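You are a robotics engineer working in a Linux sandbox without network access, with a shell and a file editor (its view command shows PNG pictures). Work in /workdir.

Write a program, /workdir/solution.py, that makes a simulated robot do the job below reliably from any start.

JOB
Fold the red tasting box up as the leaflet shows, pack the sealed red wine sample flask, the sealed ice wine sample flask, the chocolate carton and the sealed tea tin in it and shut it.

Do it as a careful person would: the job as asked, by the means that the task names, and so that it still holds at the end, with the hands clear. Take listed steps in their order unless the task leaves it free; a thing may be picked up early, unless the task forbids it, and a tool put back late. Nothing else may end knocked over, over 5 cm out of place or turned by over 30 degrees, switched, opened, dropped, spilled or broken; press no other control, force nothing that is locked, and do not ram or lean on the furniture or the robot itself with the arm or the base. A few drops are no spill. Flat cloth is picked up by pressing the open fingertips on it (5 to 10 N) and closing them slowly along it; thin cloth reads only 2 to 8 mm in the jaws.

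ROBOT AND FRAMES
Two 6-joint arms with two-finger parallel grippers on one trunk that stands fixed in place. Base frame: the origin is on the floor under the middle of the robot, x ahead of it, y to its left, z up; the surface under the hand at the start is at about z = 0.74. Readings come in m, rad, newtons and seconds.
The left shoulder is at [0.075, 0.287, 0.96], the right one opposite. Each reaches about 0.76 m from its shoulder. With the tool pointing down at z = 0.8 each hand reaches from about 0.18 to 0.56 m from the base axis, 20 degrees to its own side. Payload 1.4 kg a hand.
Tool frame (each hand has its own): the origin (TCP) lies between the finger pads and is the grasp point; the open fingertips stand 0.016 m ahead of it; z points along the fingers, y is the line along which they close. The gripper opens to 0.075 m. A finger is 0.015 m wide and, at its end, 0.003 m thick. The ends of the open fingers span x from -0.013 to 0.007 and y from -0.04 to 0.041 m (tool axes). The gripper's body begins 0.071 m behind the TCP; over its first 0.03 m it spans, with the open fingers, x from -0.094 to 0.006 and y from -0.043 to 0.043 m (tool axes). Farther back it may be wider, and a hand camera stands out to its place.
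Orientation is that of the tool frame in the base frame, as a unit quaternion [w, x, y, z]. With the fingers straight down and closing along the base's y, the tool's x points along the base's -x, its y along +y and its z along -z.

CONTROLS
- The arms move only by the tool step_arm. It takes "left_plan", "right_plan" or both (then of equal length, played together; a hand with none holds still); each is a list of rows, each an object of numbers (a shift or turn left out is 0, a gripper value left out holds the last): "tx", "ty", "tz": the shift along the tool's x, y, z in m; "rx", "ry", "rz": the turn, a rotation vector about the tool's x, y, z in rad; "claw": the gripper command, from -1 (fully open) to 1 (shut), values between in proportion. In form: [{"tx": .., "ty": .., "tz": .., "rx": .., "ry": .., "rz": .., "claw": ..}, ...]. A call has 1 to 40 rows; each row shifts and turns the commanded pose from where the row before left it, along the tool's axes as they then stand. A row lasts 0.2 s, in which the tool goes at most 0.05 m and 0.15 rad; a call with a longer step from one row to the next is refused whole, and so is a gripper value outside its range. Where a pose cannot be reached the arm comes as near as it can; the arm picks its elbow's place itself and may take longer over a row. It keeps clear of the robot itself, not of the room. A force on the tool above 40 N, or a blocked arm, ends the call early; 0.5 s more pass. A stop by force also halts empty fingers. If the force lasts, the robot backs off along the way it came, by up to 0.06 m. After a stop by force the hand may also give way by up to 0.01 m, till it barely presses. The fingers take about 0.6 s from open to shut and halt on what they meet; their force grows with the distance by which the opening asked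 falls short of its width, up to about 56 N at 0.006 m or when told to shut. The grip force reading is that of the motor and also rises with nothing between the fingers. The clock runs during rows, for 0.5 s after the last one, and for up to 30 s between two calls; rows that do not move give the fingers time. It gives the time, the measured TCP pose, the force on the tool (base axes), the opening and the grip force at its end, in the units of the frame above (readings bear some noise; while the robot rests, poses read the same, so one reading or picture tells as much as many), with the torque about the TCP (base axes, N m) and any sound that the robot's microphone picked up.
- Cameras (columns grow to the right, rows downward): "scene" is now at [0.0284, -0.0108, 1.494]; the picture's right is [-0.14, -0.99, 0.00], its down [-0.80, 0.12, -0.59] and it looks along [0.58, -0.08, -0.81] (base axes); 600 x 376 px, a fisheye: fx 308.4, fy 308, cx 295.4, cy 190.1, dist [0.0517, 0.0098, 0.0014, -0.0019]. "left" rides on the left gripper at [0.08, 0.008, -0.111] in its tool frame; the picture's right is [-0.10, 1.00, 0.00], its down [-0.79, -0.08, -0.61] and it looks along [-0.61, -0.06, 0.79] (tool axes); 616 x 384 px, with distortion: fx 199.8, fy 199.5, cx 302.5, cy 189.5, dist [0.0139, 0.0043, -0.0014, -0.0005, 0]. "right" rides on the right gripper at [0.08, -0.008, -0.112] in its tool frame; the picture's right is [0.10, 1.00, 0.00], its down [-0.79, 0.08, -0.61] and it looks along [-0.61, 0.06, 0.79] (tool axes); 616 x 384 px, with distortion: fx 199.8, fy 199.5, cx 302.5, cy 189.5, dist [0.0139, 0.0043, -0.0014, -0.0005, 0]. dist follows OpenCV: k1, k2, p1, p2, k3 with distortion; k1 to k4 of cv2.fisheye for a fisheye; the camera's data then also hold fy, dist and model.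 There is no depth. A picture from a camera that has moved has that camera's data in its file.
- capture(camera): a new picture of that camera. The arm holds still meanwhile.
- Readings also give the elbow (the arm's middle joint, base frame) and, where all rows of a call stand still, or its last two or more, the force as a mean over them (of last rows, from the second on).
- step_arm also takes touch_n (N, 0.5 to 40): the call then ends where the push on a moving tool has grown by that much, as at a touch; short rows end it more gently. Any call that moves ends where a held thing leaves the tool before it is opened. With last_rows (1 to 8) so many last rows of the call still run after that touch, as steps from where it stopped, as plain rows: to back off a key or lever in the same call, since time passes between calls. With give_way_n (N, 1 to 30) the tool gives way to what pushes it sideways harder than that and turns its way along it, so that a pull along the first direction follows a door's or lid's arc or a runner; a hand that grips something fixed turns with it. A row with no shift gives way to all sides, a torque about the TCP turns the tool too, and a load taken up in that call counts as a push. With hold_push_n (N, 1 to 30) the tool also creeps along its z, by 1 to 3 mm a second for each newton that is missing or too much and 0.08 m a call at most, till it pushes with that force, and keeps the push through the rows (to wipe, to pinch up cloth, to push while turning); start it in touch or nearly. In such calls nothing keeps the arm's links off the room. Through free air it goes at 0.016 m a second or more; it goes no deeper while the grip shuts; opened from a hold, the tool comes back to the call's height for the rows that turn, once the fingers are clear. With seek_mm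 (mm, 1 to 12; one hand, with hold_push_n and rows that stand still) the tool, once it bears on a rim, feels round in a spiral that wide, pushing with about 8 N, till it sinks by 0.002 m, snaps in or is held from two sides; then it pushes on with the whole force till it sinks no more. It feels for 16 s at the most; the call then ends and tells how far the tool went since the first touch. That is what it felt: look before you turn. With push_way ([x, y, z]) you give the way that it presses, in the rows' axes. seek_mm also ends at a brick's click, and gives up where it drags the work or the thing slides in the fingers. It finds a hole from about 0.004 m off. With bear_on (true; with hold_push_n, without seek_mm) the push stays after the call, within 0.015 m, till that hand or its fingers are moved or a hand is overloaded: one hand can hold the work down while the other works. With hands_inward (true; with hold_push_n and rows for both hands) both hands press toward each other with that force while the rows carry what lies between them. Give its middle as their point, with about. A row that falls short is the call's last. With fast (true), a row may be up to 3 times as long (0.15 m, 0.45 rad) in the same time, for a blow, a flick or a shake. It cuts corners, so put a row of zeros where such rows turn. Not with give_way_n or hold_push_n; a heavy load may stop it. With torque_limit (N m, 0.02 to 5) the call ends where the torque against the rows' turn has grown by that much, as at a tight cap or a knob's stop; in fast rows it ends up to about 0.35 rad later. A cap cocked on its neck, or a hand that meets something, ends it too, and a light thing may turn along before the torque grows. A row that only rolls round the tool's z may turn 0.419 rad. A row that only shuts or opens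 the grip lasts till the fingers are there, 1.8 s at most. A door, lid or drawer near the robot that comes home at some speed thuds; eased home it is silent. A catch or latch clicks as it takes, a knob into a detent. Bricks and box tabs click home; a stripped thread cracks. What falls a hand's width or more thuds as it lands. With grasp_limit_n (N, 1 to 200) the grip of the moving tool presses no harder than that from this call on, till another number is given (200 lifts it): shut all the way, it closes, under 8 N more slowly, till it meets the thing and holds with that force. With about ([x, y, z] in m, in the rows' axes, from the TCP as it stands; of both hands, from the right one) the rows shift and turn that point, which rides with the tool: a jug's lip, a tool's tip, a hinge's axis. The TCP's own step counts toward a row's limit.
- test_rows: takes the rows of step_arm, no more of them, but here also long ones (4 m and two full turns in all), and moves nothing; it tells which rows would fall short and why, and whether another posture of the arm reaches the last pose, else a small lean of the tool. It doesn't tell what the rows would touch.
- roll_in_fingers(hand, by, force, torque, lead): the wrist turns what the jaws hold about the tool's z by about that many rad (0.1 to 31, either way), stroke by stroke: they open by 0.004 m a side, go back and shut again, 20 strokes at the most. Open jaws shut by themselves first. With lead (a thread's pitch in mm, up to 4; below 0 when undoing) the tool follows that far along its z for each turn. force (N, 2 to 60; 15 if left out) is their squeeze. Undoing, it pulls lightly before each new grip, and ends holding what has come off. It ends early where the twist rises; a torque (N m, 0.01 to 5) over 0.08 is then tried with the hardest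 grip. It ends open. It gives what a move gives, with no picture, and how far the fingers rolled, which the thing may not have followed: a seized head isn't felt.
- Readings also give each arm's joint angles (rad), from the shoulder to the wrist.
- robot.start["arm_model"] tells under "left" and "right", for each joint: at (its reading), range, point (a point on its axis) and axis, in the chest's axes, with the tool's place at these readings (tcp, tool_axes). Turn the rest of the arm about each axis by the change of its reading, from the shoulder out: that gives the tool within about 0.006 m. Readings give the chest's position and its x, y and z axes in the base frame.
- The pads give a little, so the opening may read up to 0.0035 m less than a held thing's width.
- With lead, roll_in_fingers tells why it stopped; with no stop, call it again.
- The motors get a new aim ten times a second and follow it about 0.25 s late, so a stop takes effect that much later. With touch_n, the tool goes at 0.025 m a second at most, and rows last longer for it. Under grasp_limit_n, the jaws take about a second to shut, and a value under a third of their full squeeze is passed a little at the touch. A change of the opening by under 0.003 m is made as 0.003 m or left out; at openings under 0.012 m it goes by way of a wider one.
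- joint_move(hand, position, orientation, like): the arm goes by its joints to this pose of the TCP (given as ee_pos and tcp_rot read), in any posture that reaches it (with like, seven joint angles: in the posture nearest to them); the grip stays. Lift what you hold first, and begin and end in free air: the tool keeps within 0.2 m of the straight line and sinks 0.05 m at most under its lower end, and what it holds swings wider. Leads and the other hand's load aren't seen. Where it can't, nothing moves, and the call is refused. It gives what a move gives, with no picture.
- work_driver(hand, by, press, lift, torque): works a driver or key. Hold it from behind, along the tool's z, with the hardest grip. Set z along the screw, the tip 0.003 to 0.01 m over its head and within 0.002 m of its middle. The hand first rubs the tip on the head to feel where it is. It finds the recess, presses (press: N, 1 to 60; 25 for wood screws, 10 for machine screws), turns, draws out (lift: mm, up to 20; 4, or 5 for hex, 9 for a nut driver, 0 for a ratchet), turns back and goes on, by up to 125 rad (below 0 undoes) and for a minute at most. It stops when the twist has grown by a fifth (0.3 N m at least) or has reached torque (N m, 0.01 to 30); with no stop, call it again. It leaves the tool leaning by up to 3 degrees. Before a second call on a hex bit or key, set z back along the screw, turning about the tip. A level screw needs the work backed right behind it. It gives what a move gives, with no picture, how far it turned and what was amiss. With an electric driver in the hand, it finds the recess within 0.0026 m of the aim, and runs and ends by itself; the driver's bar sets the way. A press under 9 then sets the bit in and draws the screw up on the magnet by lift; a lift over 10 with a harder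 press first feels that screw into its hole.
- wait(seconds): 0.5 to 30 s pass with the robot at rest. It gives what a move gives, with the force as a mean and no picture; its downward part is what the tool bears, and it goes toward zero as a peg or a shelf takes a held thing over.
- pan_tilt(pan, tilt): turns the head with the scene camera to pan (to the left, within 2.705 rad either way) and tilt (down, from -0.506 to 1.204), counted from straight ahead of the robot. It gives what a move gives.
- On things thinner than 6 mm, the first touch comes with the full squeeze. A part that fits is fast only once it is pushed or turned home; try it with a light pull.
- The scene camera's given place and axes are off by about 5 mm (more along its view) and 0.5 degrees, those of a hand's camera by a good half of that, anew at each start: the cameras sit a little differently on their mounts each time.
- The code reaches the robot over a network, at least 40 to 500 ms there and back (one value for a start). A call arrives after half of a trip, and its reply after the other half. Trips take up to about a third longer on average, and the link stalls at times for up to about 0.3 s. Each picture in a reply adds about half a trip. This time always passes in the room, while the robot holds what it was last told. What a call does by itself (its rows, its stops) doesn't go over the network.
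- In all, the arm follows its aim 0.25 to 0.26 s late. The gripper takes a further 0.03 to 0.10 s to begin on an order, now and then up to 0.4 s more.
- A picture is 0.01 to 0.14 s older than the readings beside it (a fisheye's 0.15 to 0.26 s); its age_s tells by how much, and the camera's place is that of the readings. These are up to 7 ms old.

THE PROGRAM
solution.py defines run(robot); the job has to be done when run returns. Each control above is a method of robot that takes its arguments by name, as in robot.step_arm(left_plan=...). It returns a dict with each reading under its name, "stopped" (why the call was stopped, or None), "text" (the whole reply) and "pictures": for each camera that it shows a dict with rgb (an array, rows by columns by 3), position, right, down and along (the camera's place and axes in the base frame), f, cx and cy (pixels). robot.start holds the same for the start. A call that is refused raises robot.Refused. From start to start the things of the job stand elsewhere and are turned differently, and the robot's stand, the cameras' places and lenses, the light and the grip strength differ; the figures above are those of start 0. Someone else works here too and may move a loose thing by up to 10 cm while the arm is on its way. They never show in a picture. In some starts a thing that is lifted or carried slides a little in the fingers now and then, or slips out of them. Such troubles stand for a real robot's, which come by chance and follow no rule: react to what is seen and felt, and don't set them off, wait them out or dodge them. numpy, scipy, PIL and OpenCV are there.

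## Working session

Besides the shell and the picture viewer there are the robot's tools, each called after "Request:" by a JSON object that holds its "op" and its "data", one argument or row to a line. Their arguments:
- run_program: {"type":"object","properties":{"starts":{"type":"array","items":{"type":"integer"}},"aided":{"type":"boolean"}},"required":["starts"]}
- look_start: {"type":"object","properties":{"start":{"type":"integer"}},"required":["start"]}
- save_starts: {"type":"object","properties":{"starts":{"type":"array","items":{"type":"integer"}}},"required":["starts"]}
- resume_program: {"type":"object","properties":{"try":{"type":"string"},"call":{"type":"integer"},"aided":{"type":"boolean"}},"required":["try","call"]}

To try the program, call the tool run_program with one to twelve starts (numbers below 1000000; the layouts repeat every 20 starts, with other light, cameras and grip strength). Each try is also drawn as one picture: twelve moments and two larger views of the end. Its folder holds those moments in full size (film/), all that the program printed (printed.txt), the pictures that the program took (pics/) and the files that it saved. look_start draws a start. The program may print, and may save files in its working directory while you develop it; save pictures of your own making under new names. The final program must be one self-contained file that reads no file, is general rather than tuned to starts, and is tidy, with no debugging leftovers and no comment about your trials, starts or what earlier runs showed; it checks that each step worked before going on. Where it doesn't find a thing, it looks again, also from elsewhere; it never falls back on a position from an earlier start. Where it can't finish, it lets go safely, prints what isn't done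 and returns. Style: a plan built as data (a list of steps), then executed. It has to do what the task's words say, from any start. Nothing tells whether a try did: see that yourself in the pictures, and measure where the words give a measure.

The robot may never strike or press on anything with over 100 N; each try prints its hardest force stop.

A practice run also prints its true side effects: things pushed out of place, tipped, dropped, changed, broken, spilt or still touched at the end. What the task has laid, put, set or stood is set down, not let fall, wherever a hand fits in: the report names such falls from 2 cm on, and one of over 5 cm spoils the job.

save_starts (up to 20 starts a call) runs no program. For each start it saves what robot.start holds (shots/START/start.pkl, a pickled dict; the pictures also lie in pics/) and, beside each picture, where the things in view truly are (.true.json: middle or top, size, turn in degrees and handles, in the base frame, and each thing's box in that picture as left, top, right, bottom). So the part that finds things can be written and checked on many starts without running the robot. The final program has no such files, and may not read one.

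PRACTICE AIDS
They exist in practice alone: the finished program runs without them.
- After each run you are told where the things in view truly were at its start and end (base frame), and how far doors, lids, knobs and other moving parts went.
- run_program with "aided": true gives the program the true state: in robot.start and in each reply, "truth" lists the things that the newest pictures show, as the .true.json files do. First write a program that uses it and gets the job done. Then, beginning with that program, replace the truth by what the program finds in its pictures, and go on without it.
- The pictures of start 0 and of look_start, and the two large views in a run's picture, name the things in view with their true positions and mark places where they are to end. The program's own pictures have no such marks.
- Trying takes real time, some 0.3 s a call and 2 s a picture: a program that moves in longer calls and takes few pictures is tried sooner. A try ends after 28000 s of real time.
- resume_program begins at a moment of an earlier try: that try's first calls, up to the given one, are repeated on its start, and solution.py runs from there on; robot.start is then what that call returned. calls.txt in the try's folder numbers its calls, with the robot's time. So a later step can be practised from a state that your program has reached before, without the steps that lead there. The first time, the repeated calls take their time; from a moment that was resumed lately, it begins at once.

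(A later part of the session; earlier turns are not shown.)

```bash
cd /workdir && cat src/g_fold.py
```

```text
# ---------------------------------------------------------------- folding

class Hold:
    """A fingertip that keeps the box down, at that one of some places and in that posture in which it has
    most room beside the other hand's work."""

    def __init__(self, rig, hand, places, work, force):
        self.rig, self.hand = rig, hand
        busy = np.hstack([rig.posture(OTHER[hand], aim)[1] for aim in work])

        def room(choice):
            _, balls, free = rig.posture(hand, rig.pose(*choice, 0, force=force))
            arm = rig.belief.in_box(balls[0])
            return min(free, clearance(balls, busy), 3 * card_clearance(rig.belief.angles, arm[arm[:, 2] > 25]) - 10)

        choices = [(vec(*place, 2), mirrored(hand, turn(U, roll) @ down(yaw, pitch)))
                   for place in places for yaw in (20, -15, -50, -90, -125) for pitch in (0, -20, -35) for roll in (0, -25)]
        self.place, self.R = max(choices, key=room)
        rig.say('hold', self.place, self.R[:, 0], self.R[:, 2], round(room((self.place, self.R))))  # dev
        self.spot = rig.pose(self.place, self.R, 0)
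        self.above = rig.pose(self.place + 10 * UP, self.R, 0)

    def take(self, force):
        self.spot = self.rig.pose(self.place, self.R, 0)
        self.rig.go({self.hand: [self.press(0), self.press(force)]}, step=8)

    def press(self, force, against=(0, 0, 0)):
        return self.spot._replace(wrench=np.r_[self.rig.belief.box[1] @ against - force * UP, 0, 0, 0])


class Side:
    """A side that lies on the table, as worked on at this u and pitch with the flat back of its hand's shut fingers."""

    def __init__(self, rig, hand, u, pitch):
        self.rig, self.hand, self.name, self.length = rig, hand, hand + ' side', 51
        self.hinge, self.out, self.R = PANELS[self.name].hinge + u * U, PANELS[self.name].out, down(0, pitch)
        self.touch = vec(6 * (pitch < 0), -2 * SIGN[hand], 0)

    @property
    def angle(self):
        return self.rig.belief.angles[self.name]

    def ray(self, angle):
        return self.out * cos(angle) + UP * sin(angle)

    def leaning(self, place, lean, force=(0, 0, 0)):
        """The leading fingertip at a place given from the crease, the hand leaning over the side (below 0: away)."""
        return self.rig.pose(self.hinge + place, turn(np.cross(self.out, UP), lean) @ self.R, 0, self.touch, force)

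    def pose(self, place, lean, force=(0, 0, 0)):
        """The same, with as nearly this lean as the arm can take."""
        aims = [self.leaning(place, lean + change, force) for change in sorted(range(-15, 16, 3), key=abs)]
        return next((aim for aim in aims if self.rig.posture(self.hand, aim)[2] > 4), aims[0])

    def extremes(self):
        """The poses between which the work lies."""
        return [self.leaning(reach * self.ray(angle), lean, -push * self.ray(angle - 15))
                for reach, angle, lean, push in ((60, 0, -10, 0), (51, 52, 22, 9), (38, 145, -30, 0))]

    def room(self):
        return min(25, *(self.rig.posture(self.hand, aim)[2] for aim in self.extremes()))


def take_position(rig, side, hold):
    """Hold the box down with one hand, bring the other beside the side's edge and look."""
    beside = side.pose(side.out * (side.length + 10) + 10 * UP, 15)
    rig.travel({side.hand: beside, hold.hand: hold.above})
    rig.settle(*HANDS, within=2.5, tries=1)
    hold.take(12)
    rig.check(side.hand)


def prise(rig, side, hold, push=12):
    """Get a side's edge off the table: press on it toward the crease and take it up by friction."""
    out, length = side.out, side.length
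    for _ in range(5):
        if side.angle > 9:
            return
        rig.go({side.hand: [side.pose(out * (length + 7) + 3 * UP, 15), side.pose(out * (length + 5), 15, -2 * UP),
                            side.pose(out * length, 15, -3 * out - 2 * UP), side.pose(out * length, 15, -push * out - 2 * UP)],
                hold.hand: [hold.press(14)] * 3 + [hold.press(14, 0.7 * push * out)]}, step=5)
        arc = [(0, 1), (3, 1), (7, 1), (12, 1), (19, 1), (28, 0.95), (38, 0.9), (48, 0.8), (58, 0.6)]
        rig.go({side.hand: [side.pose(length * side.ray(a), 15 + 0.15 * a,
                                      min(2.5, 1 + 0.3 * a) * side.ray(a + 90) - push * part * side.ray(a)) for a, part in arc],
                hold.hand: [hold.press(14, 0.7 * push * part * cos(a) * out) for a, part in arc]}, step=20)
        rig.go({side.hand: [side.pose((length + 9) * side.ray(42), 15), side.pose(out * (length + 10) + 14 * UP, 15)],
                hold.hand: [hold.press(10)]})
        rig.belief.expect(side.name, 16, 12)
        rig.belief.loosen(2)
        rig.look(side.hand, 12)
        rig.look(hold.hand, 8)
        rig.tell('prise')  # dev
    raise Failed(f'the {side.name} does not come off the table')


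def overfold(rig, side, hold, to, seconds):
    """Go under a raised side, bend it this far over and keep it there while the crease sets."""
    length, start = side.length, side.angle

    def under(angle, push):
        lean = np.interp(angle, [10, 50], [-10, -30])
        place = length * side.ray(angle) - 13 * side.ray(max(angle, 85 + lean))
        return side.pose(vec(*place[:2], max(place[2], 0) + 1), lean, push * side.ray(min(angle + 90, max(angle + 90, 150))))

    first = under(start, 0)
    path = [first._replace(tip=first.tip + rig.belief.box[1] @ side.out * 9)]
    path += [under(a, np.interp(a, [start, start + 25], [1, 2.5])) for a in np.linspace(start, to, 10)]
    rig.go({side.hand: path + [under(to, 4)], hold.hand: [hold.press(10)]}, step=13)
    rig.wait(seconds)
    rig.go({side.hand: [side.pose((length - 10) * side.ray(a), -30) for a in (to - 25, 100, 60)]}, step=20)
    rig.belief.expect(side.name, 0.6 * to, 8)


def raise_side(rig, hand):
    """Fold the side next to this hand up. If that has failed before, a sample may have got in the way."""
    s = SIGN[hand]
    if rig.attempt:
        locate_all(rig)
        for name, item in ITEMS.items():
            if item.hand == hand and not is_aside(rig, name):
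                set_aside(rig, name)
    side = max((Side(rig, hand, *way) for way in ((0, 0), (-25, 0), (25, 0), (40, 0), (-40, 0), (-30, -12))), key=Side.room)
    rig.say('side', side.hinge, side.touch, round(side.room()))  # dev
    hold = Hold(rig, OTHER[hand], [(side.hinge[0] + 5, -v * s) for v in (38, 20)], side.extremes()[1:], 8 * side.out - 14 * UP)
    take_position(rig, side, hold)
    prise(rig, side, hold)
    overfold(rig, side, hold, 143, 6)


def pinching(direction, flip):
    """Tool axes, as on the flat blank, of fingers that pinch a panel and point this way along it."""
    along = vec(cos(direction), sin(direction), 0)
    return np.c_[np.cross(flip * UP, along), flip * UP, along]


def on_side(hand, angle, u, height, pitch):
    """The place and tool axes of a hand that pinches the side next to it, which stands at this angle."""
    s = SIGN[hand]
    R, shift = placed({hand + ' side': angle})[hand + ' side']
    return R @ vec(u, s * (106 + height), 0) + shift, R @ pinching(-s * (90 + pitch), -s)


def slide(rig, course, hand='right'):
    """Take the box by an upright side and slide it through some places."""
    def grip(pitch, place, width=0, height=31, lift=0):
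        point, R = on_side(hand, rig.belief.angles[hand + ' side'], 0, height, pitch)
        return Aim(vec(*place[:2], TABLE + lift) + turn(UP, place[2]) @ point, turn(UP, place[2]) @ R, width, NO_PUSH)

    def room(pitch):
        return min(20, *(rig.posture(hand, grip(pitch, place, 24, 66))[2] for place in (rig.belief.place, *course)))

    pitch = max((0, -10, 10, -20, -30), key=room)
    rig.travel({hand: grip(pitch, rig.belief.place, 24, 66), OTHER[hand]: rest(OTHER[hand])})
    rig.check(hand)
    start, end = rig.belief.place, course[-1]
    rig.go({hand: [grip(pitch, start, 24, 56), grip(pitch, start, 24)]}, step=15)
    rig.settle(hand, within=2.5, tries=1)
    rig.pinch({hand: grip(pitch, start)})
    rig.go({hand: [grip(pitch, place, lift=2) for place in course]}, step=12, swing=0.07)
    rig.settle(hand, within=3)
    rig.go({hand: [grip(pitch, end, 20)] * 3 + [grip(pitch, end, 20, 85)]})
    rig.belief.assume(Belief.PLACE, end, 1)
    rig.check(hand, 6)
    rig.tell('slid')  # dev


def slide_to_bench(rig):
    course, rig.course = rig.course[1:], rig.course[-1:] * 2
    slide(rig, course)


def fold_ear(rig, hand, end):
    """Pinch an ear and turn it in as far as the wrist goes. Its side is kept short of upright, or the ear would jam."""
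    s, e, side, ear = SIGN[hand], {'front': -1, 'back': 1}[end], hand + ' side', f'{hand} {end} ear'
    start = rig.belief.angles[ear]

    def grip(way, angle, width=0, lift=0):
        R, shift = placed({side: min(rig.belief.angles[side], 84), ear: angle})[ear]
        return rig.pose(R @ vec(e * (92 if way[0] else 104), s * (133 + lift), 0) + shift, R @ turn(U, -90 * s) @ down(*way), width)

    def farthest(way):
        angle = start
        while angle < 150 and rig.posture(hand, grip(way, angle, 28 * (angle == start)))[2] > 0:
            angle += 3
        return angle - 3

    way = max(((yaw, pitch) for pitch in (0, -8, 8, -16, 16, -24) for yaw in (0, 180)),
              key=lambda way: farthest(way) - abs(way[1]) / 2)
    most = farthest(way)
    rig.say(ear, way, most)  # dev
    stroke = [grip(way, a) for a in np.linspace(start, most, int((most - start) / 7) + 2)]
    hold = Hold(rig, OTHER[hand], [(190, -50 * s), (150, -85 * s), (-5, -55 * s)], stroke[::4], -6 * UP)
    rig.travel({hand: grip(way, start, 24, 32), hold.hand: hold.above})
    hold.take(6)
    rig.check(hand)
    rig.go({hand: [grip(way, start, 24, 20), grip(way, start, 24)]}, step=15)
    rig.settle(hand, within=2.5, tries=1)
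    rig.pinch({hand: grip(way, start)})
    rig.go({hand: [grip(way, a) for a in (*np.arange(start, most, 7), most)]}, swing=0.135)
    rig.wait(5)
    back = 0.58 * most
    rig.go({hand: [grip(way, a) for a in np.arange(most, back, -7)] + [grip(way, back, 20)] * 3 + [grip(way, back, 20, 36)]}, swing=0.135)
    rig.belief.expect(ear, back, 8)


# Ways to tip the tray: how far, the hands' pitch and lean, the x to which the crease slides, and by which tilt.
TIPS_FORWARD = [(72, pitch, 86, 400, 56) for pitch in (15, 22)]
TIPS_BACK = [(most, -52, lean, 240, most) for most in (85, 80) for lean in (96, 94, 92)]


def tip_tray(rig, wall, ways, squeeze, end_x):
    """Take the tray by both sides and tip it onto a wall, so that the table folds that wall up.
    Of the ways to do it, the first that leaves the arms room is taken."""
    hinge, out, x = PANELS[wall].hinge, PANELS[wall].out, rig.belief.box[0][0]

    def grip(hand, way, tilt, width=0, lift=0, push=0, base=0):
        _, pitch, lean, crease_x, there = way
        place, R = on_side(hand, rig.belief.angles[hand + ' side'] if width else lean, 25 * out[0], 31 + lift, pitch)
        tipped = turn(np.cross(UP, out), tilt)
        place = hinge + tipped @ (place - hinge)
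        place[0] += base + (crease_x - x - hinge[0] - base) * (1 - cos(min(tilt, there))) / (1 - cos(there))
        return rig.pose(place, tipped @ R, width, force=-push * UP)

    def both(stages, **options):
        rig.go({h: [grip(h, way, *stage) for stage in stages] for h in HANDS}, **options)

    def room(way):
        stages = [(0, 24, 35), *zip(np.linspace(0, way[0], 7)), (way[0], 0, 0, 3), (0, 0, 0, 0, moved), (0, 20, 0, 0, moved)]
        postures = [[rig.posture(h, grip(h, way, *stage)) for h in HANDS] for stage in stages]
        return min(min(6, left[2], right[2], clearance(left[1], right[1]) - 7) for left, right in postures)

    moved = max(shift for shift in np.arange(end_x - x, -100, -2) if leaflet_gap(rig, rig.belief.place + shift * U) > 4)
    way = max(ways, key=room)
    angle = way[0]
    rig.say('tip', way, round(room(way)), round(moved))  # dev
    rig.travel({h: grip(h, way, 0, 24, 35) for h in HANDS})
    rig.check('left')
    rig.look('right')
    both([(0, 24, 25), (0, 24)], step=15)
    rig.settle(*HANDS, within=2.5, tries=1)
    tilts = np.linspace(0, angle, 15)
    rig.pinch({h: grip(h, way, 0) for h in HANDS}, grasp_limit_n=min(squeeze + 8 * rig.attempt, 200))
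    both([(a, 0, 0, -0.5) for a in tilts] + [(angle, 0, 0, 3)])
    rig.wait(5)
    both([(a, 0, 0, 0, moved) for a in [*tilts[::-1], 0]] + [(0, 20, 0, 0, moved)] * 3)
    both([(0, 20, 40, 0, moved)], grasp_limit_n=200)
    rig.belief.x[Belief.PLACE] += rig.belief.box[1] @ U * moved
    rig.belief.expect(wall, 36, 6)


# The stages of the roll: the front wall's angle, the inner wall's to it, the hand's lean, the grip's width, the push.
ROLLING = [(0, 0, -5, 0, 0), (60, 8, -15, 0, 1), (80, 22, -20, 20, 1.5), (90, 35, -25, 44, 2), (92, 60, -25, 44, 3),
           (92, 90, -20, 44, 4), (91, 115, -10, 40, 4), (90, 140, 0, 32, 3)]


def expect_square(rig):
    for crease in (*lineage('inner wall'), *lineage('left front ear'), *lineage('right front ear')):
        rig.belief.expect(crease, 90, 1)


def astride_front(rig, hand, v, z, width):
    return rig.pose(mirrored(hand, (-63, v, z)), mirrored(hand, down(-90, -27)), width)


def roll_front(rig, hand):
    """Push the front wall up against a side that the other hand keeps upright, roll the inner wall over the ears
    with one finger while the other backs the front wall, and pinch the two together. The fingers stay astride them."""
    s, v, other = SIGN[hand], 26 * SIGN[hand], OTHER[hand]
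    R0 = mirrored(hand, down(-90, -22))
    ahead = np.sign(R0[0, 1]) * V

    def at(wall, roll, lean, width, push=0, off=2):
        R, shift = placed({'front wall': wall, 'wall top': roll / 2, 'inner wall': roll / 2})['inner wall']
        edge = R @ vec(-171.5, v, -off) + shift
        aims = [rig.pose(edge + 15 * turn(V, max(wall + roll, 104 + angle)) @ U, turn(V, angle) @ R0, width,
                         ahead * width / 2, push * R[:, 2]) for angle in range(lean, lean + 31, 3)]
        return next((aim for aim in aims if rig.posture(hand, aim)[2] > 4), aims[0])

    def side(angle, width, lift=0, push=0):
        return rig.pose(*on_side(other, angle, 22, 29 + lift, 5), width, force=push * vec(0, s * 0.5, -1))

    def backed(z, width, lean=0, push=0):
        return rig.pose((-66, v, z), turn(V, lean) @ R0, width, -ahead * max(width, 6) / 2, -push * UP)

    angles = rig.belief.angles
    wall, roll, now = angles['front wall'], angles['wall top'] + angles['inner wall'], angles[other + ' side']
    first = sum(w + r < wall + roll + 15 for w, r, *_ in ROLLING[1:-1])
    stages = [(wall, roll, *ROLLING[first][2:4], 0, off) for off in (14, 2)]
    stages += [(max(w, wall), max(r, roll), *how) for w, r, *how in ROLLING[first + 1:]]
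    rig.travel({hand: at(*stages[0]), other: side(now, 24, 35)}, 110)
    rig.check(other)
    rig.go({other: [side(now, 24, 30)]})
    rig.settle(other, within=2.5, tries=1)
    rig.go({other: [side(now, 24)]}, step=15)
    rig.pinch({other: side(90, 0)})
    rig.go({other: [side(92, 0, 0, 6)]})
    rig.belief.expect(other + ' side', 91, 2)
    rig.check(hand)
    rig.descend(hand, [at(*stage) for stage in stages], 12)
    rig.descend(hand, [backed(4, 26, 0, 10)], 12)
    rig.go({hand: [backed(7, 24), backed(8, 14)]}, step=12)
    rig.go({hand: [backed(8, 0, -3), backed(8, 0, -8), backed(8, 0)]}, step=12)
    rig.wait(2)
    expect_square(rig)
    rig.go({hand: [astride_front(rig, hand, 26, 10, 14)] * 3 + [astride_front(rig, hand, 66, 12, 14)]}, step=12)
    rig.go({other: [side(90, 20)] * 3 + [side(90, 20, 40)]})


def close_front(rig, hand):
    """Roll the inner wall in. Pinch it lightly, which brings its tabs over their slots, and press it till they click."""
    other, pinch = OTHER[hand], partial(astride_front, rig, hand, 66)

    def press(z, force=0):
        return rig.pose(mirrored(other, (-62, 62, z)), turn(V, 8) @ mirrored(other, down(-10, 0, -8)), 0, force=-force * UP)

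    if is_rolled(rig):
        rig.travel({hand: pinch(68, 30), other: press(66)})
        rig.check(hand)
        rig.descend(hand, [pinch(58, 30), pinch(36, 30)], 15)
        rig.descend(hand, [pinch(12, 30)], 15)
    else:
        roll_front(rig, hand)
        rig.travel({other: press(66)})
    rig.settle(hand)
    rig.go({hand: [rig.aim[hand]._replace(width=0)] * 2}, grasp_limit_n=8)
    rig.check(other)
    rig.go({other: [press(60)]})
    rig.settle(other)
    rig.go({other: [press(53, 20)]})
    rig.go({hand: [pinch(12, 24)] * 2})
    for force in (24, 28):
        if rig.clicks < 2:
            rig.go({other: [press(53, force)]})
    rig.go({hand: [pinch(80, 24)]}, grasp_limit_n=200)
    rig.go({other: [press(53), press(85)]})
    expect_square(rig)


def is_rolled(rig):
    angles = rig.belief.angles
    return angles['front wall'] > 78 and angles['wall top'] + angles['inner wall'] > 160


def is_latched(rig):
    """Tabs that have been pressed a few times and keep the wall rolled are home, even if no click was heard."""
    return is_rolled(rig) and (rig.clicks >= 2 or rig.attempt >= 2)
```

```bash
cd /workdir && cat src/h_lid.py src/i_pack.py
```

```text
# ---------------------------------------------------------------- the lid

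# How a flap of the lid is folded: where the left hand would pinch it, which ways the fingers may point along it, at
# which angles the back wall and the lid may be meanwhile, how far it is bent, for how many seconds, and the angles
# of the lid and the flap while the back wall is raised afterward.
Flap = namedtuple('Flap', 'spot ways lids angle seconds raised')
WING = Flap((196, 126, 0), (108, 116, 124, 132, 140), [(45, 42), (50, 47)], 152, 20, (32, 92))
TUCK = Flap((262, 45, 0), (128, 140), [(45, 15), (45, 10)], 110, 8, (22, 48))
# The angles of the back wall and of the open lid when they are left to themselves.
LID_AT_REST = (42, 22)
# The way of the fingertip that pushes the tuck in and lowers it: u, z, the hand's lean, the grip's width, the push.
TUCKING = [(-63, 106, -1, 50, 0), (-57, 96, -10, 47, 0.6), (-50, 87, -15, 47, 1.2), (-44, 81, -16, 47, 1.7),
           (-47, 59, -17, 50, 1.3), (-53, 52, -14, 54, 0.9)]


def lid_angles(rig):
    return rig.belief.angles['back wall'], rig.belief.angles['lid']


def fold_lid_flap(rig, hand, name, flap):
    """Pinch a wing or the tuck, and turn it in as far as the wrist goes, with the lid where that is farthest.
    Then raise the back wall by it, so that this comes up readily when the lid is drawn over."""
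    s, other, start = SIGN[hand], OTHER[hand], rig.belief.angles[name]
    above, astride = (46, 35, 35), (46, 0, 35)

    def grip(way, back, lid, angle, width=0, away=0, sink=0):
        places = placed({'back wall': back, 'lid': lid, name: angle})
        R, shift = places[name]
        return rig.pose(R @ mirrored(hand, flap.spot) + shift - sink * sin(angle - start) * places['lid'][0][:, 2],
                        R @ pinching(-s * way, -s), width, away * UP)

    def reaches(*stage):
        return rig.posture(hand, grip(*stage))[2] > 0

    def span(choice):
        way, bent = choice
        least = next((a for a in start + np.arange(0, 41, 5)
                      if all(reaches(way, *lid_angles(rig), a, *how) for how in (above, astride, ()))), None)
        most = next((a for a in range(flap.angle, 80, -2) if reaches(way, *bent, a)), 0)
        return vec(0, 0) if least is None else vec(most, least)

    way, bent = max(((way, bent) for way in flap.ways for bent in flap.lids), key=lambda choice: span(choice) @ [4, -1])
    most, least = span((way, bent))
    if not most:
        raise OutOfReach(f'the {hand} hand cannot reach the {name}')
    rig.say(name, way, bent, most, round(least))  # dev
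    press = [rig.pose((-25, -96 * s, z), mirrored(other, down(0, 0, -60)), 0, force=-force * UP)
             for z, force in ((64, 0), (51, 0), (51, 8))]
    rig.travel({hand: grip(way, *lid_angles(rig), least, *above), other: press[0]}, 110)
    rig.go({other: press[1:]}, step=8)
    rig.check(hand)
    rig.settle(hand, within=2.5, tries=1)
    first, upright, sprung = vec(*lid_angles(rig), least), vec(*bent, max(80, least + 15)), 0.62 * most
    rig.go({hand: [grip(way, *first, *astride)]}, step=15)
    rig.pinch({hand: grip(way, *first)})
    stages = [*np.linspace(first, upright, 6), *np.linspace(upright, (*bent, most), 8)[1:]]
    rig.go({hand: [grip(way, *stage) for stage in stages]}, step=15)
    rig.wait(flap.seconds)
    rig.go({hand: [grip(way, *bent, a) for a in np.linspace(most, sprung, 8)]}, step=15)
    highest = 87 if rig.belief.angles[other + ' wing'] > 45 else 60
    raised = (next((a for a in range(highest, 45, -3) if reaches(way, a, *flap.raised)), 45), *flap.raised)
    rig.go({hand: [grip(way, *stage) for stage in np.linspace((*bent, sprung), raised, 6)]}, step=15)
    rig.wait(6)
    rig.go({hand: [grip(way, *stage) for stage in np.linspace(raised, (*LID_AT_REST, sprung), 6)]}, step=15)
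    rig.go({hand: [grip(way, *LID_AT_REST, sprung, 24, away) for away in (0, 0, 0, 45)]}, step=15)
    for crease, angle in zip(('back wall', 'lid', name), (*LID_AT_REST, 0.6 * most)):
        rig.belief.expect(crease, angle, 6)


def spread_sides(rig):
    """Push both sides out as far as the ears let them go, to make room for the wings."""
    def at(hand, v, z, push=0):
        return rig.pose(mirrored(hand, (-20, v, z)), mirrored(hand, down(20, 0, 3)), 0, force=push * SIGN[hand] * V)

    rig.travel({h: at(h, 91, 64) for h in HANDS})
    rig.check('left')
    stages = [(91, 40), (103, 40), (103, 40, 3), (103, 40, 3), (103, 40, 3), (103, 40), (91, 40), (91, 80)]
    rig.go({h: [at(h, *stage) for stage in stages] for h in HANDS}, step=10)


def ray(angle):
    return vec(cos(angle), 0, sin(angle))


class Fork:
    """A hand astride the lid's front crease, with the far finger for the lid and the near one for the tuck."""

    def __init__(self, rig, hand):
        self.rig, self.hand = rig, hand

    def near(self, u, z, lean, width, force=(0, 0, 0), finger=-1):
        """The near fingertip at a place, with the hand leaning away from the robot (below 0: toward it)."""
        R = mirrored(self.hand, down(-90, -28))
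        return self.rig.pose((u, 10 * SIGN[self.hand], z), turn(V, lean) @ R, width,
                             finger * np.sign(R[0, 1]) * width / 2 * V, force)

    def far(self, u, z, lean, width=OPEN, force=(0, 0, 0)):
        return self.near(u, z, lean, width, force, 1)

    def on_lid(self, back, lid, lean, width=OPEN, off=(0, 0, 0)):
        u, _, z = vec(66, 0, 1) + 52 * ray(back) + 121.2 * ray(back + lid) - 27 * ray(max(back + lid, 90 - lean)) + off
        return self.far(u, z, lean, width)


def shut_lid(rig, hand):
    """Draw the lid over. While the other hand backs the box, come down on the tuck, push it in and lower it behind
    the front wall. Then press the lid down, and leave straight upward, in case it springs open."""
    s, other, fork = SIGN[hand], OTHER[hand], Fork(rig, hand)

    def backing(u, z, force=0):
        R = turn(V, 16 - z / 7) @ mirrored(other, down(-97, -38))
        return rig.pose((u, (18 - 0.7 * z) * s, z), R, 0, force=-force * UP)

    lookout = rig.pose((-10, -200 * s, 130), mirrored(other, down(-75, -35)), OPEN)
    rig.travel({hand: fork.on_lid(*lid_angles(rig), -10, off=(18, 0, 72)), other: lookout}, 130)
    rig.check(hand)
    back, lid = lid_angles(rig)
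    rig.go({hand: [fork.on_lid(back, lid, -10, off=18 * U)]}, step=20)
    rig.settle(hand, within=2.5, tries=1)
    stages = [(back, lid, -10), (max(back, 70), max(lid, 30), -5), (90, max(lid, 40), -5), (90, max(lid, 50), 3)]
    try:
        rig.descend(hand, [fork.on_lid(*stage) for stage in stages], 8)
        rig.belief.expect('back wall', 89, 3)
        rig.belief.expect('lid', stages[-1][1] - 2, 5)
        rig.check(other, 4)
        rig.look(hand)
        rig.tell('drawn')  # dev
        if rig.belief.angles['back wall'] < 84:
            raise Failed('the back wall does not come up with the lid')
        rig.go({other: [backing(130, 100), backing(110, 30), backing(84, 10)]}, step=20)
        rig.settle(*HANDS, within=2.5, tries=1)
        rig.go({other: [backing(62, 9), backing(62, 9), backing(62, 2), backing(62, 2, 8)]}, step=5)
        rig.descend(hand, [fork.on_lid(90, 58, 15, width) for width in (OPEN, 50, 50, 50)], 8)
        rig.descend(hand, [fork.near(u, z, lean, width, push * U) for u, z, lean, width, push in TUCKING], 5)
        rig.descend(hand, [fork.far(-3, 59, 0), fork.far(-5, 54, 3), fork.far(-5, 54, 3, force=-UP)], 4)
        rig.wait(12)
    finally:
        if rig.at(other)[2] < 50:
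            rig.go({other: [backing(75, 8), backing(110, 30), backing(130, 100), lookout]}, step=20)
        rig.go({hand: [rig.lifted(hand, rig.aim[hand], 205)]}, step=15)
    for crease in ('back wall', 'lid', 'tuck'):
        rig.belief.expect(crease, 90, 4)


# ---------------------------------------------------------------- packing

GRIP_HEIGHT = 7
# A sample's place in the box: u and v of its middle, which way it lies, and the spans of u and v within which it is
# clear of the lid's flaps and of the samples that follow.
Berth = namedtuple('Berth', 'u v yaw bay')
BERTHS = {'red wine flask': Berth(5, 65, 0, [(-56, 70), (39, 102)]),
          'ice wine flask': Berth(5, 16, 0, [(-56, 70), (-8, 102)]),
          'chocolate carton': Berth(-17, -54, 90, [(-56, 11), (-102, 102)]),
          'tea tin': Berth(37, -46, 0, [(-56, 74), (-102, 102)])}


def grip_room(rig, hand, aim):
    """How much room the joints, the elbow's bend and the card leave a hand there."""
    q, balls, free = rig.posture(hand, aim)
    return min(free, 30 * (q[2] - 0.3), 3 + card_clearance(rig.belief.angles, rig.belief.in_box(balls[0])), 15)


def grasp(rig, name, yaw, pitch):
    """The open fingers on both sides of a sample."""
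    item, spot = ITEMS[name], rig.spots[name]
    if item.length != item.width:
        yaw = spot[2] + 180 * round((yaw - spot[2]) / 180)
    play = 9 if is_inside(rig, spot) else 22
    return Aim(vec(*spot[:2], TABLE + GRIP_HEIGHT), down(yaw, pitch), item.width + play, NO_PUSH)


def best_way(rig, name, goal):
    """The yaw and pitch that best suit both where a sample lies and goal(yaw, pitch), and the room that they leave."""
    item, spot = ITEMS[name], rig.spots[name]

    def room(way):
        start, end = grasp(rig, name, *way), goal(*way)
        end = end._replace(tip=end.tip + end.R @ start.R.T @ (vec(*spot[:2], TABLE) - middle(item, spot)))
        return min(grip_room(rig, item.hand, aim) for aim in (start, end)) - abs(way[1]) / 10 + cos(way[0]) / 2

    yaws = spot[2] + np.arange(0, 360, 30 if item.length == item.width else 180)
    way = max(((yaw, pitch) for yaw in yaws for pitch in range(-40, 46, 5)), key=room)
    rig.say('way', way, round(room(way)))  # dev
    return way, room(way)


def pick_up(rig, name, way):
    """Take a sample by its sides, looking at it again at each stage of the way down."""
    item, hand = ITEMS[name], ITEMS[name].hand

    def shift_seen_from(height):
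        rig.go({hand: [rig.lifted(hand, grasp(rig, name, *way), height)]}, step=20)
        rig.settle(hand, within=2.5, tries=1)
        before = rig.spots[name]
        if not sight(rig, name, rig.shoot(hand), before, 36):
            raise Failed(f'the {name} has moved')
        return norm((rig.spots[name] - before)[:2])

    rig.travel({hand: rig.lifted(hand, grasp(rig, name, *way), 85)})
    if not sight(rig, name, rig.shoot(hand), rig.spots[name], 120):
        raise Failed(f'the {name} is no longer where it was')
    if not any(shift_seen_from(item.height + 14) < 7 for _ in range(3)) or shift_seen_from(GRIP_HEIGHT) > 12:
        raise Failed(f'the {name} does not stay in its place')
    rig.go({hand: [rig.aim[hand]._replace(width=0)] * 2}, grasp_limit_n=10)
    if abs(rig.width(hand) - item.width) > 6:
        raise Failed(f'the fingers have missed the {name}')
    rig.load = {hand: rig.aim[hand]}


def lengthwise(R):
    """The level direction in which a sample lies between fingers with these tool axes."""
    return np.cross(R[:, 1], UP)


def carry(rig, name, goal, entry=0):
    """Pick a sample up and set its middle down where the fingertips of goal(yaw, pitch) are.
    Till it is just over the other samples, it comes down beside that place by the shift entry."""
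    item, hand = ITEMS[name], ITEMS[name].hand
    way = best_way(rig, name, goal)[0]
    pick_up(rig, name, way)
    tip, R = rig.tool(hand)
    height, sense = tip[2] - TABLE, np.sign(turn(UP, rig.spots.pop(name)[2])[:, 0] @ lengthwise(R))
    rig.travel({hand: rig.lifted(hand, goal(*way)._replace(width=0), 75)}, 75)
    shot = rig.shoot(hand)
    rig.belief.loosen(4)
    rig.learn(shot, 12)
    (tip, R), aim = rig.tool(hand), goal(*way)
    yaws = bearing(*sense * lengthwise(aim.R)[:2]) + vec(0, -10, 10)
    held = find_item(rig.belief, shot, item, tip, 18, tip[2] - TABLE - GRIP_HEIGHT, yaws)
    offset = sense * item.flask * CAP / 2 + (0 if held is None else (held - tip) @ lengthwise(R))
    rig.say('held', None if held is None else round(offset - sense * item.flask * CAP / 2), 'sense', sense, 'height', round(height, 1))  # dev
    place = aim._replace(tip=aim.tip - offset * lengthwise(aim.R), width=0)
    beside = place._replace(tip=place.tip + entry)
    rig.go({hand: [rig.lifted(hand, beside, 66)]})
    rig.settle(hand)
    rig.go({hand: [rig.lifted(hand, beside, 36), rig.lifted(hand, place, 34)]}, step=12)
    rig.settle(hand, tries=1)
    rig.go({hand: [place, place._replace(wrench=vec(0, 0, -3, 0, 0, 0))]}, step=10)
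    if rig.tool(hand)[0][2] - place.tip[2] > height - GRIP_HEIGHT + (7.5 if rig.attempt > 1 else 4.5):
        raise Failed(f'the {name} does not go down')
    rig.load, rig.headings[name], opened = {}, yaws[0], place._replace(width=aim.width)
    rig.go({hand: [place] + [opened] * 3})
    rig.go({hand: [rig.lifted(hand, opened, 85)]}, step=15, grasp_limit_n=200)
    shot = rig.shoot(hand)
    rig.belief.loosen(3)
    rig.learn(shot, 12)
    if not sight(rig, name, shot, place.tip, 24, yaws):
        raise Failed(f'the {name} is not to be seen where it was put')


def is_aside(rig, name):
    return name in rig.spots and room_beside(rig, footprint(ITEMS[name], rig.spots[name])) > -8 * ITEMS[name].flask


def set_aside(rig, name):
    """Move a sample to a free and handy place near by, out of the way of the folding."""
    locate_all(rig)
    item, spot = ITEMS[name], rig.spots[name]
    others = np.vstack([footprint(ITEMS[other], where) for other, where in rig.spots.items() if other != name])

    def merit(place):
        outline = footprint(item, place)
        room = min(room_beside(rig, outline), -away_from(rig.belief.table, outline).max(), cdist(outline, others).min() - 15)
        awkward = max(0, abs(place[0] - 390) - 60) + max(0, abs(place[1]) - 400)
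        return min(room, 25) - awkward / 10 - norm((place - spot)[:2]) / 30 - (place[2] != spot[2])

    place = max((vec(x, y * SIGN[item.hand], yaw) for x in range(300, 521, 20) for y in range(60, 561, 15)
                 for yaw in (spot[2], 0)), key=merit)
    rig.say('aside', place, round(merit(place)))  # dev
    carry(rig, name, lambda yaw, pitch: Aim(middle(item, place) + GRIP_HEIGHT * UP, down(yaw if place[2] else 0, pitch),
                                            item.width + 20, NO_PUSH))


def is_packed(rig, name):
    """Whether a sample lies in its bay, or after some tries at least nearly so."""
    if name not in rig.spots:
        return False
    outline = rig.belief.in_box(footprint(ITEMS[name], rig.spots[name]))[:, :2]
    low, high = np.transpose(BERTHS[name].bay)
    return np.maximum(low - outline, outline - high).max() < (8 if rig.attempt > 1 else 0)


def pack(rig, name):
    """Put a sample in its berth, by way of a handier place if no one grip suits both ends."""
    u, v, yaw, _ = BERTHS[name]

    def berth(_, pitch):
        return rig.pose((u, v, CARD + GRIP_HEIGHT), down(yaw, pitch), ITEMS[name].width + 8)

    locate(rig, name, survey(rig))
    if is_packed(rig, name):
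        return
    if best_way(rig, name, berth)[1] < 0:
        set_aside(rig, name)
    carry(rig, name, berth, rig.belief.box[1] @ vec(u, v, 0) * -0.2)
    rig.tell(name)  # dev
```

```bash
cd /workdir && cat src/d_see.py src/d_things.py
```

```text
# ---------------------------------------------------------------- seeing the box

class View:
    """A picture with its camera's place and axes in the box frame."""

    def __init__(self, picture, eye, axes, box):
        self.picture, self.eye, self.axes, self.box = picture, eye, axes, box

    def project(self, points):
        lens, k = self.picture, self.picture['dist']
        x, y, z = np.moveaxis((points - self.eye) @ self.axes, -1, 0)
        if lens['model'] == 'fisheye':
            r = np.hypot(x, y) + 1e-9
            angle = np.arctan2(r, z)
            scale = angle * np.polyval([k[3], k[2], k[1], k[0], 1], angle ** 2) / r
            x, y = x * scale, y * scale
        else:
            z = np.maximum(z, 0.3 * np.hypot(x, y) + 1e-6)
            a, b = x / z, y / z
            r2 = a * a + b * b
            scale = np.polyval([k[4], k[1], k[0], 1], r2)
            x = a * scale + 2 * k[2] * a * b + k[3] * (r2 + 2 * a * a)
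            y = b * scale + k[2] * (r2 + 2 * b * b) + 2 * k[3] * a * b
        return np.stack([lens['f'] * x + lens['cx'], lens['fy'] * y + lens['cy']], -1)

    def shows(self, points, balls):
        """Which points are in the picture, and neither behind the robot's shelf nor behind these balls."""
        height, width = self.picture['rgb'].shape[:2]
        pixels = self.project(points)
        shown = (pixels > 4).all(-1) & (pixels < [width - 5, height - 5]).all(-1)
        rays = points - self.eye
        reach = np.linalg.norm(rays, axis=-1)
        origin, axes = self.box
        to_shelf = vec(SHELF_X + 10, 0, SHELF_Z) - origin - axes @ self.eye
        if to_shelf[0] > 0:
            shown &= rays @ (np.cross(to_shelf, V) @ axes) > 0
        for middle, radius in zip(balls[:, :3] - self.eye, 1.15 * balls[:, 3] + 2):
            along = rays @ middle / reach
            shown &= (middle @ middle - along ** 2 > radius ** 2) | (along < 0) | (middle @ middle < 45 ** 2)
        return shown


def sample(image, pixels):
    flat = np.clip(pixels, -10, 2000).astype(np.float32)
    return cv2.remap(image, flat[..., 0], flat[..., 1], cv2.INTER_LINEAR, borderMode=cv2.BORDER_REPLICATE)


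def redness(rgb):
    """Grows with the share of red card in a pixel; wood, cut edges and the robot give next to none."""
    return np.maximum(rgb[..., 0] - 1.3 * rgb[..., 1], 0)


def is_card(rgb):
    red, green, blue = np.moveaxis(rgb, -1, 0)
    return (green < 0.56 * red) & (green - blue < 0.3 * (red - blue)) & (red > 35)


def find_edges(rgb, pixels, normals, against_card, radius):
    """Look along the normals for the end of the red card, or for its cut edge where more card lies behind it.
    Gives where one was found and how far out."""
    steps = np.arange(-radius - 2.5, radius + 2.6, 0.5)
    colours = sample(rgb, pixels[:, None] + steps[:, None] * normals[:, None])
    red, card = redness(colours), is_card(colours)
    inner, outer = card[:, :-10], card[:, 10:]
    fall = red[:, 4:-6] - red[:, 6:-4]
    dip = np.minimum(red[:, 1:-9], red[:, 9:-1]) - red[:, 5:-5]
    strength = np.maximum(np.where(against_card[:, None], dip, fall), 0)
    score = strength * (inner & (outer == against_card[:, None])) / (red[:, :-10] + 20)
    rows, best = np.arange(len(pixels)), score.argmax(1)
    near = np.clip(best[:, None] + np.arange(-3, 4), 0, score.shape[1] - 1)
    weights = strength[rows[:, None], near] + 1e-6
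    return score[rows, best] > 0.12, (steps[5:-5][near] * weights).sum(1) / weights.sum(1)


class Belief:
    """A Kalman filter over the errors of arms and cameras, the box's place and the angles of its creases."""

    ERRORS = {'left': slice(0, 24), 'right': slice(24, 48), 'scene': slice(48, 54)}
    JITTER, PLACE, ANGLES = slice(54, 60), slice(60, 63), slice(63, None)

    def __init__(self, arms):
        self.arms = arms
        spread = np.r_[ARM_SPREAD, ARM_SPREAD, [6] * 3, [0.01] * 3, np.ones(9), [0.3] * len(CREASES)]
        self.x, self.P = np.zeros(len(spread)), np.diag(spread ** 2)

    def assume(self, part, value, spread):
        """Start anew on a part of the state."""
        index = np.atleast_1d(np.arange(len(self.x))[part])
        self.x[index] = value
        self.P[index, :] = self.P[:, index] = 0
        self.P[index, index] = np.square(spread)

    def expect(self, crease, angle, spread=5):
        self.assume(self.ANGLES.start + CREASES.index(crease), angle, spread)

    def loosen(self, shift):
        """The box may have slid by about this much."""
        self.assume(self.PLACE, self.place, [shift, shift, shift / 2])

    @property
    def angles(self):
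        return dict(zip(CREASES, self.x[self.ANGLES]))

    @property
    def place(self):
        """The box's x, y and yaw."""
        return self.x[self.PLACE].copy()

    @property
    def box(self):
        """Origin and axes of the box frame."""
        x, y, yaw = self.place
        return vec(x, y, TABLE), turn(UP, yaw)

    def error(self, hand, q):
        """The pose as read, and the shift and turn from there to the true one."""
        tip, R, effects = self.arms[hand].error_effects(q)
        twist = effects[:, :18] @ self.x[self.ERRORS[hand]][:18]
        return tip, R, twist[:3], matrix(twist[3:])

    def tool(self, hand, q):
        """The true tip and tool axes."""
        tip, R, shift, twist = self.error(hand, q)
        return tip + shift, twist @ R

    def balls(self, hand, q, width):
        arm, zeroed, (tip, R) = self.arms[hand], q + self.x[self.ERRORS[hand]][:6], self.tool(hand, q)
        (near_tip, near_R, *_), balls = arm.pose(zeroed), arm.balls(zeroed, width)
        balls[:, :3] = (balls[:, :3] - near_tip) @ near_R @ R.T + tip
        return balls

    def joints(self, hand, tip, R, q):
        """The joint readings near q at which the tool truly has this pose, and by how much they miss it."""
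        for _ in range(2):
            shift, twist = self.error(hand, q)[2:]
            q, miss = self.arms[hand].solve(tip - shift, twist.T @ R, q)
        return q, miss

    def in_box(self, points):
        """Points or balls of the base frame, in the box frame."""
        origin, axes = self.box
        points = np.array(points, float)
        points[..., :3] = (points[..., :3] - origin) @ axes
        return points

    def view(self, shot):
        """The shot as a View, and how its camera shifts and turns in the box frame with the state."""
        picture, camera = shot.picture, shot.camera
        eye = 1000 * np.array(picture['position'])
        pivot, _, effects = self.arms[camera].error_effects(shot.q[camera]) if camera in HANDS else (eye, 0, np.eye(6))
        H = np.zeros((6, len(self.x)))
        H[:, self.ERRORS[camera]], H[:, self.JITTER] = effects, np.eye(6)
        twist = H @ self.x
        lever = matrix(twist[3:]) @ (eye - pivot)
        origin, axes = self.box
        eye = pivot + twist[:3] + lever - origin
        H[:3] += np.cross(H[3:].T, lever).T
        H[:, self.PLACE] = -np.c_[np.eye(6)[:, :2], np.radians(np.r_[np.cross(UP, eye), UP])]
        camera_axes = np.array([picture[k] for k in ('right', 'down', 'along')]).T
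        view = View(picture, eye @ axes, axes.T @ matrix(twist[3:]) @ camera_axes, self.box)
        return view, np.vstack([axes.T @ H[:3], axes.T @ H[3:]])

    def match(self, shot, radius):
        """Compare the rims that should show with the picture. Gives their panels, which were found, how many
        pixels off, and how they move in the picture with the state."""
        view, H = self.view(shot)
        places = placed(self.angles)
        turns, shifts = (np.array(column)[RIM_PANEL] for column in zip(*places.values()))
        points, out = np.einsum('nij,nj->ni', turns, RIM) + shifts, np.einsum('nij,nj->ni', turns, RIM_OUT)
        face, reach = turns[:, :, 2], np.linalg.norm(points - view.eye, axis=1)
        rays = (points - view.eye) / reach[:, None]
        facing = (rays * face).sum(1)
        across = np.cross(np.cross(face, out), rays) * np.sign(facing)[:, None]
        across /= np.linalg.norm(across, axis=1)[:, None] + 1e-9
        pixel = (reach / view.picture['f'])[:, None]
        behind = [np.isfinite(first_hit(places, view.eye, points + across * (1 + n * pixel))) for n in (2, 5)]
        edge_shows = RIM_CUT & (-(rays * out).sum(1) * CARD > 0.4 * pixel[:, 0])
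        use = (first_hit(places, view.eye, points) > 1 - 2 / reach) & (np.abs(facing) * 45 > 4 * pixel[:, 0])
        use &= (behind[0] == behind[1]) & (~behind[0] | (edge_shows & (points[:, 2] > 8)))
        use[use] = view.shows(points[use], self.in_box(shot.balls(self)))
        if not use.any():
            return RIM_PANEL[use], use[use], np.zeros(0), np.zeros((0, len(self.x)))
        points = (points - face * (np.sign(facing) * ~behind[0] * CARD / 2)[:, None])[use]
        pixels = view.project(points)
        slopes = np.stack([view.project(points + 0.1 * axis) - pixels for axis in np.eye(3)], -1) / 0.1
        normals = np.einsum('nij,nj->ni', slopes, np.cross(face, out)[use]) @ [[0, 1], [-1, 0]]
        normals *= (np.sign(np.einsum('ni,nij,nj->n', normals, slopes, across[use]))
                    / np.linalg.norm(normals, axis=1))[:, None]
        found, off = find_edges(shot.rgb, pixels, normals, behind[0][use], radius)
        gain = np.einsum('ni,nij->nj', normals, slopes)
        J = -np.c_[gain, np.cross(points - view.eye, gain)] @ H
        for k, name in enumerate(CREASES):
            R, shift = places[name]
            swing = np.cross(R @ np.cross(PANELS[name].out, UP), points - R @ PANELS[name].hinge - shift)
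            J[:, self.ANGLES.start + k] = np.radians((gain * swing).sum(1)) * MOVED_BY[RIM_PANEL[use], k]
        return RIM_PANEL[use], found, off, J

    def fit(self, shot, radius, guess):
        """Correct the state by a shot. Gives, for each panel, how many rim points should show and how many do."""
        self.assume(self.JITTER, 0, [0.5] * 3 + [0.003 if shot.camera in HANDS else 0.0005] * 3)
        before, prior, self.x = self.x, np.linalg.inv(self.P), guess
        while True:
            panels, found, off, J = self.match(shot, round(radius))
            step = np.zeros(len(before))
            for scale in (radius / 2, radius / 4, radius / 6, radius / 6):
                weighted = J.T * (found / (1 + ((off - J @ step) / scale) ** 2))
                information = prior + weighted @ J
                step = np.linalg.solve(information, weighted @ off + prior @ (before - self.x))
            self.x = self.x + step
            if radius <= 3:
                break
            radius *= 0.65
        P = np.linalg.inv(information)
        self.P = (P + P.T) / 2
        agree = found & (np.abs(off - J @ step) < 1.3)
        return {name: (int((panels == k).sum()), int(agree[panels == k].sum())) for k, name in enumerate(PANELS)}

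    def update(self, shot, radius, tries=8):
        """Fit a shot, from several first guesses if need be. A poor fit changes nothing and gives None."""
        x, P, best = self.x, self.P, (0, None)
        for guess in [x, *np.random.default_rng(0).multivariate_normal(x, P, tries - 1)]:
            self.x, self.P = x.copy(), P.copy()
            counts = self.fit(shot, radius, guess)
            expected, seen = np.sum(list(counts.values()), 0)
            if seen / (expected + 10) > best[0]:
                best = (seen / (expected + 10), counts, self.x, self.P)
            if best[0] > 0.85:
                break
        counts, self.x, self.P = best[1:] if best[0] > 0.55 else (None, x, P)
        return counts

    def cover(self, shot, postures):
        """For each posture (angles of some creases), how much more red than else the box would cover in a shot."""
        view = self.view(shot)[0]
        points = SPACE[view.shows(SPACE, self.in_box(shot.balls(self)))]
        red = np.where(is_card(sample(shot.rgb, view.project(points)[None]))[0], 1, -1)
        return np.array([red @ np.isfinite(first_hit(placed({**self.angles, **posture}), view.eye, points))
                         for posture in postures])

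    def revise(self, shots, postures):
        """Take on the posture that covers the red best, if it is far from the present one. Tells whether it was."""
        angles = self.angles
        change = np.array([max(abs(angles[crease] - a) for crease, a in posture.items()) for posture in postures])
        best = np.argmax(sum(self.cover(shot, postures) for shot in shots) - 0.1 * change)
        if change[best] > 12:
            for crease, angle in postures[best].items():
                self.expect(crease, angle, 7)
        return change[best] > 12

    def search(self, shot, span, turns):
        """Move the box to where it covers the most red and the least else, within span and over these turns."""
        view, cell = self.view(shot)[0], 4
        half = 420 // cell
        ticks = cell * np.arange(-half - span // cell, half + span // cell + 1)
        ground = np.stack(np.meshgrid(ticks, ticks, [0.0], indexing='ij'), -1)[:, :, 0]
        red = np.where(is_card(sample(shot.rgb, view.project(ground))), 1, -1)
        red = cv2.blur((red * view.shows(ground, self.in_box(shot.balls(self)))).astype(np.float32), (3, 3))
        axes, shifts = (np.array(column)[FACE_PANEL] for column in zip(*placed(self.angles).values()))
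        best = (-np.inf,)
        for yaw in turns:
            rays = (np.einsum('nij,nj->ni', axes, FACE) + shifts) @ turn(UP, yaw).T - view.eye
            cells = np.round((view.eye - rays * view.eye[2] / rays[:, 2:])[:, :2] / cell).astype(int) + half
            shape = np.zeros((2 * half + 1,) * 2, np.float32)
            shape[tuple(np.clip(cells, 0, 2 * half).T)] = 1
            shape = cv2.erode(cv2.dilate(shape, np.ones((7, 7))), np.ones((5, 5)))
            _, score, _, (column, row) = cv2.minMaxLoc(cv2.matchTemplate(red, shape, cv2.TM_CCORR))
            best = max(best, (score, row - span // cell, column - span // cell, yaw))
        self.x[self.PLACE] += self.box[1] @ vec(best[1] * cell, best[2] * cell, best[3])
        self.loosen(10)


class Shot:
    """A picture with the joint readings and grip widths of its moment."""

    def __init__(self, camera, picture, q, widths):
        self.camera, self.picture, self.q, self.widths = camera, picture, q, widths
        self.rgb = picture['rgb'].astype(np.float32)

    def balls(self, belief):
        return np.vstack([belief.balls(hand, self.q[hand], self.widths[hand]) for hand in HANDS])


# ---------------------------------------------------------------- seeing the samples

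# A sample: the hand that takes it; its body's length, width, height and corner radius; whether it is a flask, with
# a label and a cap; and how its body, the ground round it and its label rank in some tints.
Item = namedtuple('Item', 'hand length width height corner flask looks')
ITEMS = {'red wine flask': Item('left', 73, 40, 21, 4, True, {'light': (0, 0.9, 1), 'warm': (0, 1, 0)}),
         'ice wine flask': Item('left', 73, 40, 21, 4, True, {'blue': (0, 0.6, 1)}),
         'chocolate carton': Item('right', 85, 45, 20, 1, False, {'light': (0, 1), 'warm': (0, 1)}),
         'tea tin': Item('right', 50, 50, 22, 25, False, {'green': (1, 0)})}
CAP = 23
ALL_YAWS = range(0, 180, 12)
LIT_CARD = (150, 60, 50)


def ramp(value, low, high):
    return np.clip((value - low) / (high - low), 0, 1).astype(np.float32)


def tints(rgb):
    """Measures of colour, scaled so that a difference of one means next to nothing."""
    red, green, blue = np.moveaxis(rgb, -1, 0) + 12
    return {'light': np.log(red) / 0.2, 'warm': np.log(np.clip(red - blue, 25, 120) + 20) / 0.2,
            'blue': np.log(np.clip(blue / green, 0.35, 0.9)) / 0.1, 'green': np.log(np.clip(green / red, 0.85, 1.2)) / 0.07}


def outside(item, points):
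    """How far points, given along and across a sample, lie outside its body."""
    over = np.abs(points[..., :2]) - vec(item.length, item.width) / 2 + item.corner
    return np.linalg.norm(np.maximum(over, 0), axis=-1) + np.minimum(over.max(-1), 0) - item.corner


def square(half, cell):
    """A level grid of points round the origin."""
    ticks = cell * np.arange(-(half // cell), half // cell + 1)
    return np.stack(np.meshgrid(ticks, ticks, [0.0], indexing='ij'), -1)[:, :, 0]


def seen_at(belief, shot, points):
    """The colours that a shot has at points of the base frame, and which of these it shows."""
    view, points = belief.view(shot)[0], belief.in_box(points)
    return sample(shot.rgb, view.project(points)), view.shows(points, belief.in_box(shot.balls(belief)))


def away_from(outline, points):
    """How far points lie outside a convex outline that is given by its bounds."""
    normals, offsets = outline
    return (points[..., :2] @ normals.T - offsets).max(-1)


def off_table(belief, points):
    """How far points lie beyond the table, whose near edge may be hidden by the robot's shelf."""
    return np.minimum(away_from(belief.table, points), away_from(belief.table, points + 70 * U))


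def survey_table(belief, shot):
    """The bounds of the table's top, and of what the leaflet takes up or hides of it."""
    def largest_patch(mask, least):
        mask = cv2.morphologyEx((mask & shown).astype(np.uint8), cv2.MORPH_OPEN, np.ones((least, least)))
        _, labels, stats, _ = cv2.connectedComponentsWithStats(mask)
        areas = np.r_[0, stats[1:, cv2.CC_STAT_AREA]]
        if areas.max() < 600:
            raise Failed('the table and the leaflet are not to be made out')
        return bounds(points[labels == areas.argmax()])

    points = vec(550, -100, TABLE) + square(600, 4)
    rgb, shown = seen_at(belief, shot, points)
    card = is_card(rgb)
    wood = np.median(rgb[shown & ~card & (np.abs(belief.in_box(points) - 50 * U) < 230).all(-1)], 0)
    red, green, blue = np.moveaxis(rgb, -1, 0) + 1
    pale = blue / red > min(wood[2] / wood[0] + 0.25, 0.85)
    top = card | ((red > 0.75 * wood[0]) & (red - blue > 0.5 * (wood[0] - wood[2])))
    return largest_patch(top, 9), largest_patch(pale & (green > 0.75 * wood[1]) & (points[..., 0] > 500), 2)


def match_item(belief, shot, item, top, span, cell, yaws):
    """The score, x, y and yaw of the best match for a sample, within span of a point at the height of its top."""
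    points = top + square(span + 66, cell)
    rgb, shown = seen_at(belief, shot, points)
    if not item.flask:
        rgb[(rgb[..., 1] < 0.42 * rgb[..., 0]) & (rgb[..., 0] > 20)] = LIT_CARD
    maps = tints(rgb)
    shown &= (away_from(belief.leaflet, points) > 30) & (off_table(belief, points) < 45)
    shown = (shown & ((maps['green'] < 1.3) | (rgb[..., 1] < 60) | ('green' in item.looks))).astype(np.float32)
    on_table = off_table(belief, top + square(span, cell)) < 12
    origin, axes = belief.box
    eye, patch, best = origin + axes @ belief.view(shot)[0].eye - top, square(66, cell), (0, *top[:2], 0)
    for yaw in yaws:
        R = turn(UP, yaw)
        body = np.min([outside(item, (patch + (patch - eye) * depth / eye[2]) @ R)
                       for depth in np.linspace(2 * item.flask, item.height - 2 * item.flask, 3)], 0)
        inside = ramp(body, cell / 2, -cell / 2)
        label = ramp((np.abs(patch @ R)[..., :2] - [22.5, 15.5]).max(-1), cell / 2, -cell / 2) * item.flask
        parts = [inside - label, ramp(body, 9, 7) - inside] + [label] * item.flask

        def sums(image):
            return np.array([cv2.matchTemplate(image * shown, part / part.sum(), cv2.TM_CCORR) for part in parts])

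        visible, score = np.maximum(sums(1), 0.05), 0
        for tint, ranks in item.looks.items():
            means, squares = sums(maps[tint]) / visible, sums(maps[tint] ** 2) / visible
            spread = np.sqrt(np.maximum(squares.mean(0) - means.mean(0) ** 2, 0) + 1)
            score = score + np.tensordot((ranks - np.mean(ranks)) / np.std(ranks), means, 1) / spread
        score *= on_table * ramp(visible.min(0), 0.3, 0.6) / len(parts) / len(item.looks)
        _, score, _, (column, row) = cv2.minMaxLoc(score)
        best = max(best, (score, *(top[:2] + cell * (vec(row, column) - span // cell)), yaw))
    return best


def cap_evidence(belief, shot, item, spot):
    """Above 0 if a flask's cap seems to be at the end that its yaw points to, since that differs more from its flanks."""
    patch = np.mgrid[44:58:2, -5:6:2, 0:1].reshape(3, -1).T
    contrast = []
    for yaw in (spot[2], spot[2] + 180):
        points = (patch + V * vec(0, 16, -16)[:, None, None]) @ turn(UP, yaw).T
        middle, *flanks = np.log(seen_at(belief, shot, points + vec(*spot[:2], TABLE + item.height / 2))[0] + 10)
        contrast.append(np.min([np.abs(middle - flank).mean() + 3 * (middle - flank).std(-1).mean() for flank in flanks]))
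    return contrast[0] - contrast[1]


def find_item(belief, shot, item, near, span, lift=0, yaws=ALL_YAWS):
    """The x, y and yaw of a sample's body, if the shot shows it within span of a place and this high over the table."""
    top = vec(*near[:2], TABLE + lift + item.height)
    is_round = item.length == item.width
    _, *top[:2], yaw = match_item(belief, shot, item, top, span, 3, [0] if is_round else yaws)
    score, *spot = match_item(belief, shot, item, top, 9, 1, [0] if is_round else yaw + np.arange(-12, 13, 1.5))
    return vec(*spot) if score > 0.4 else None
```

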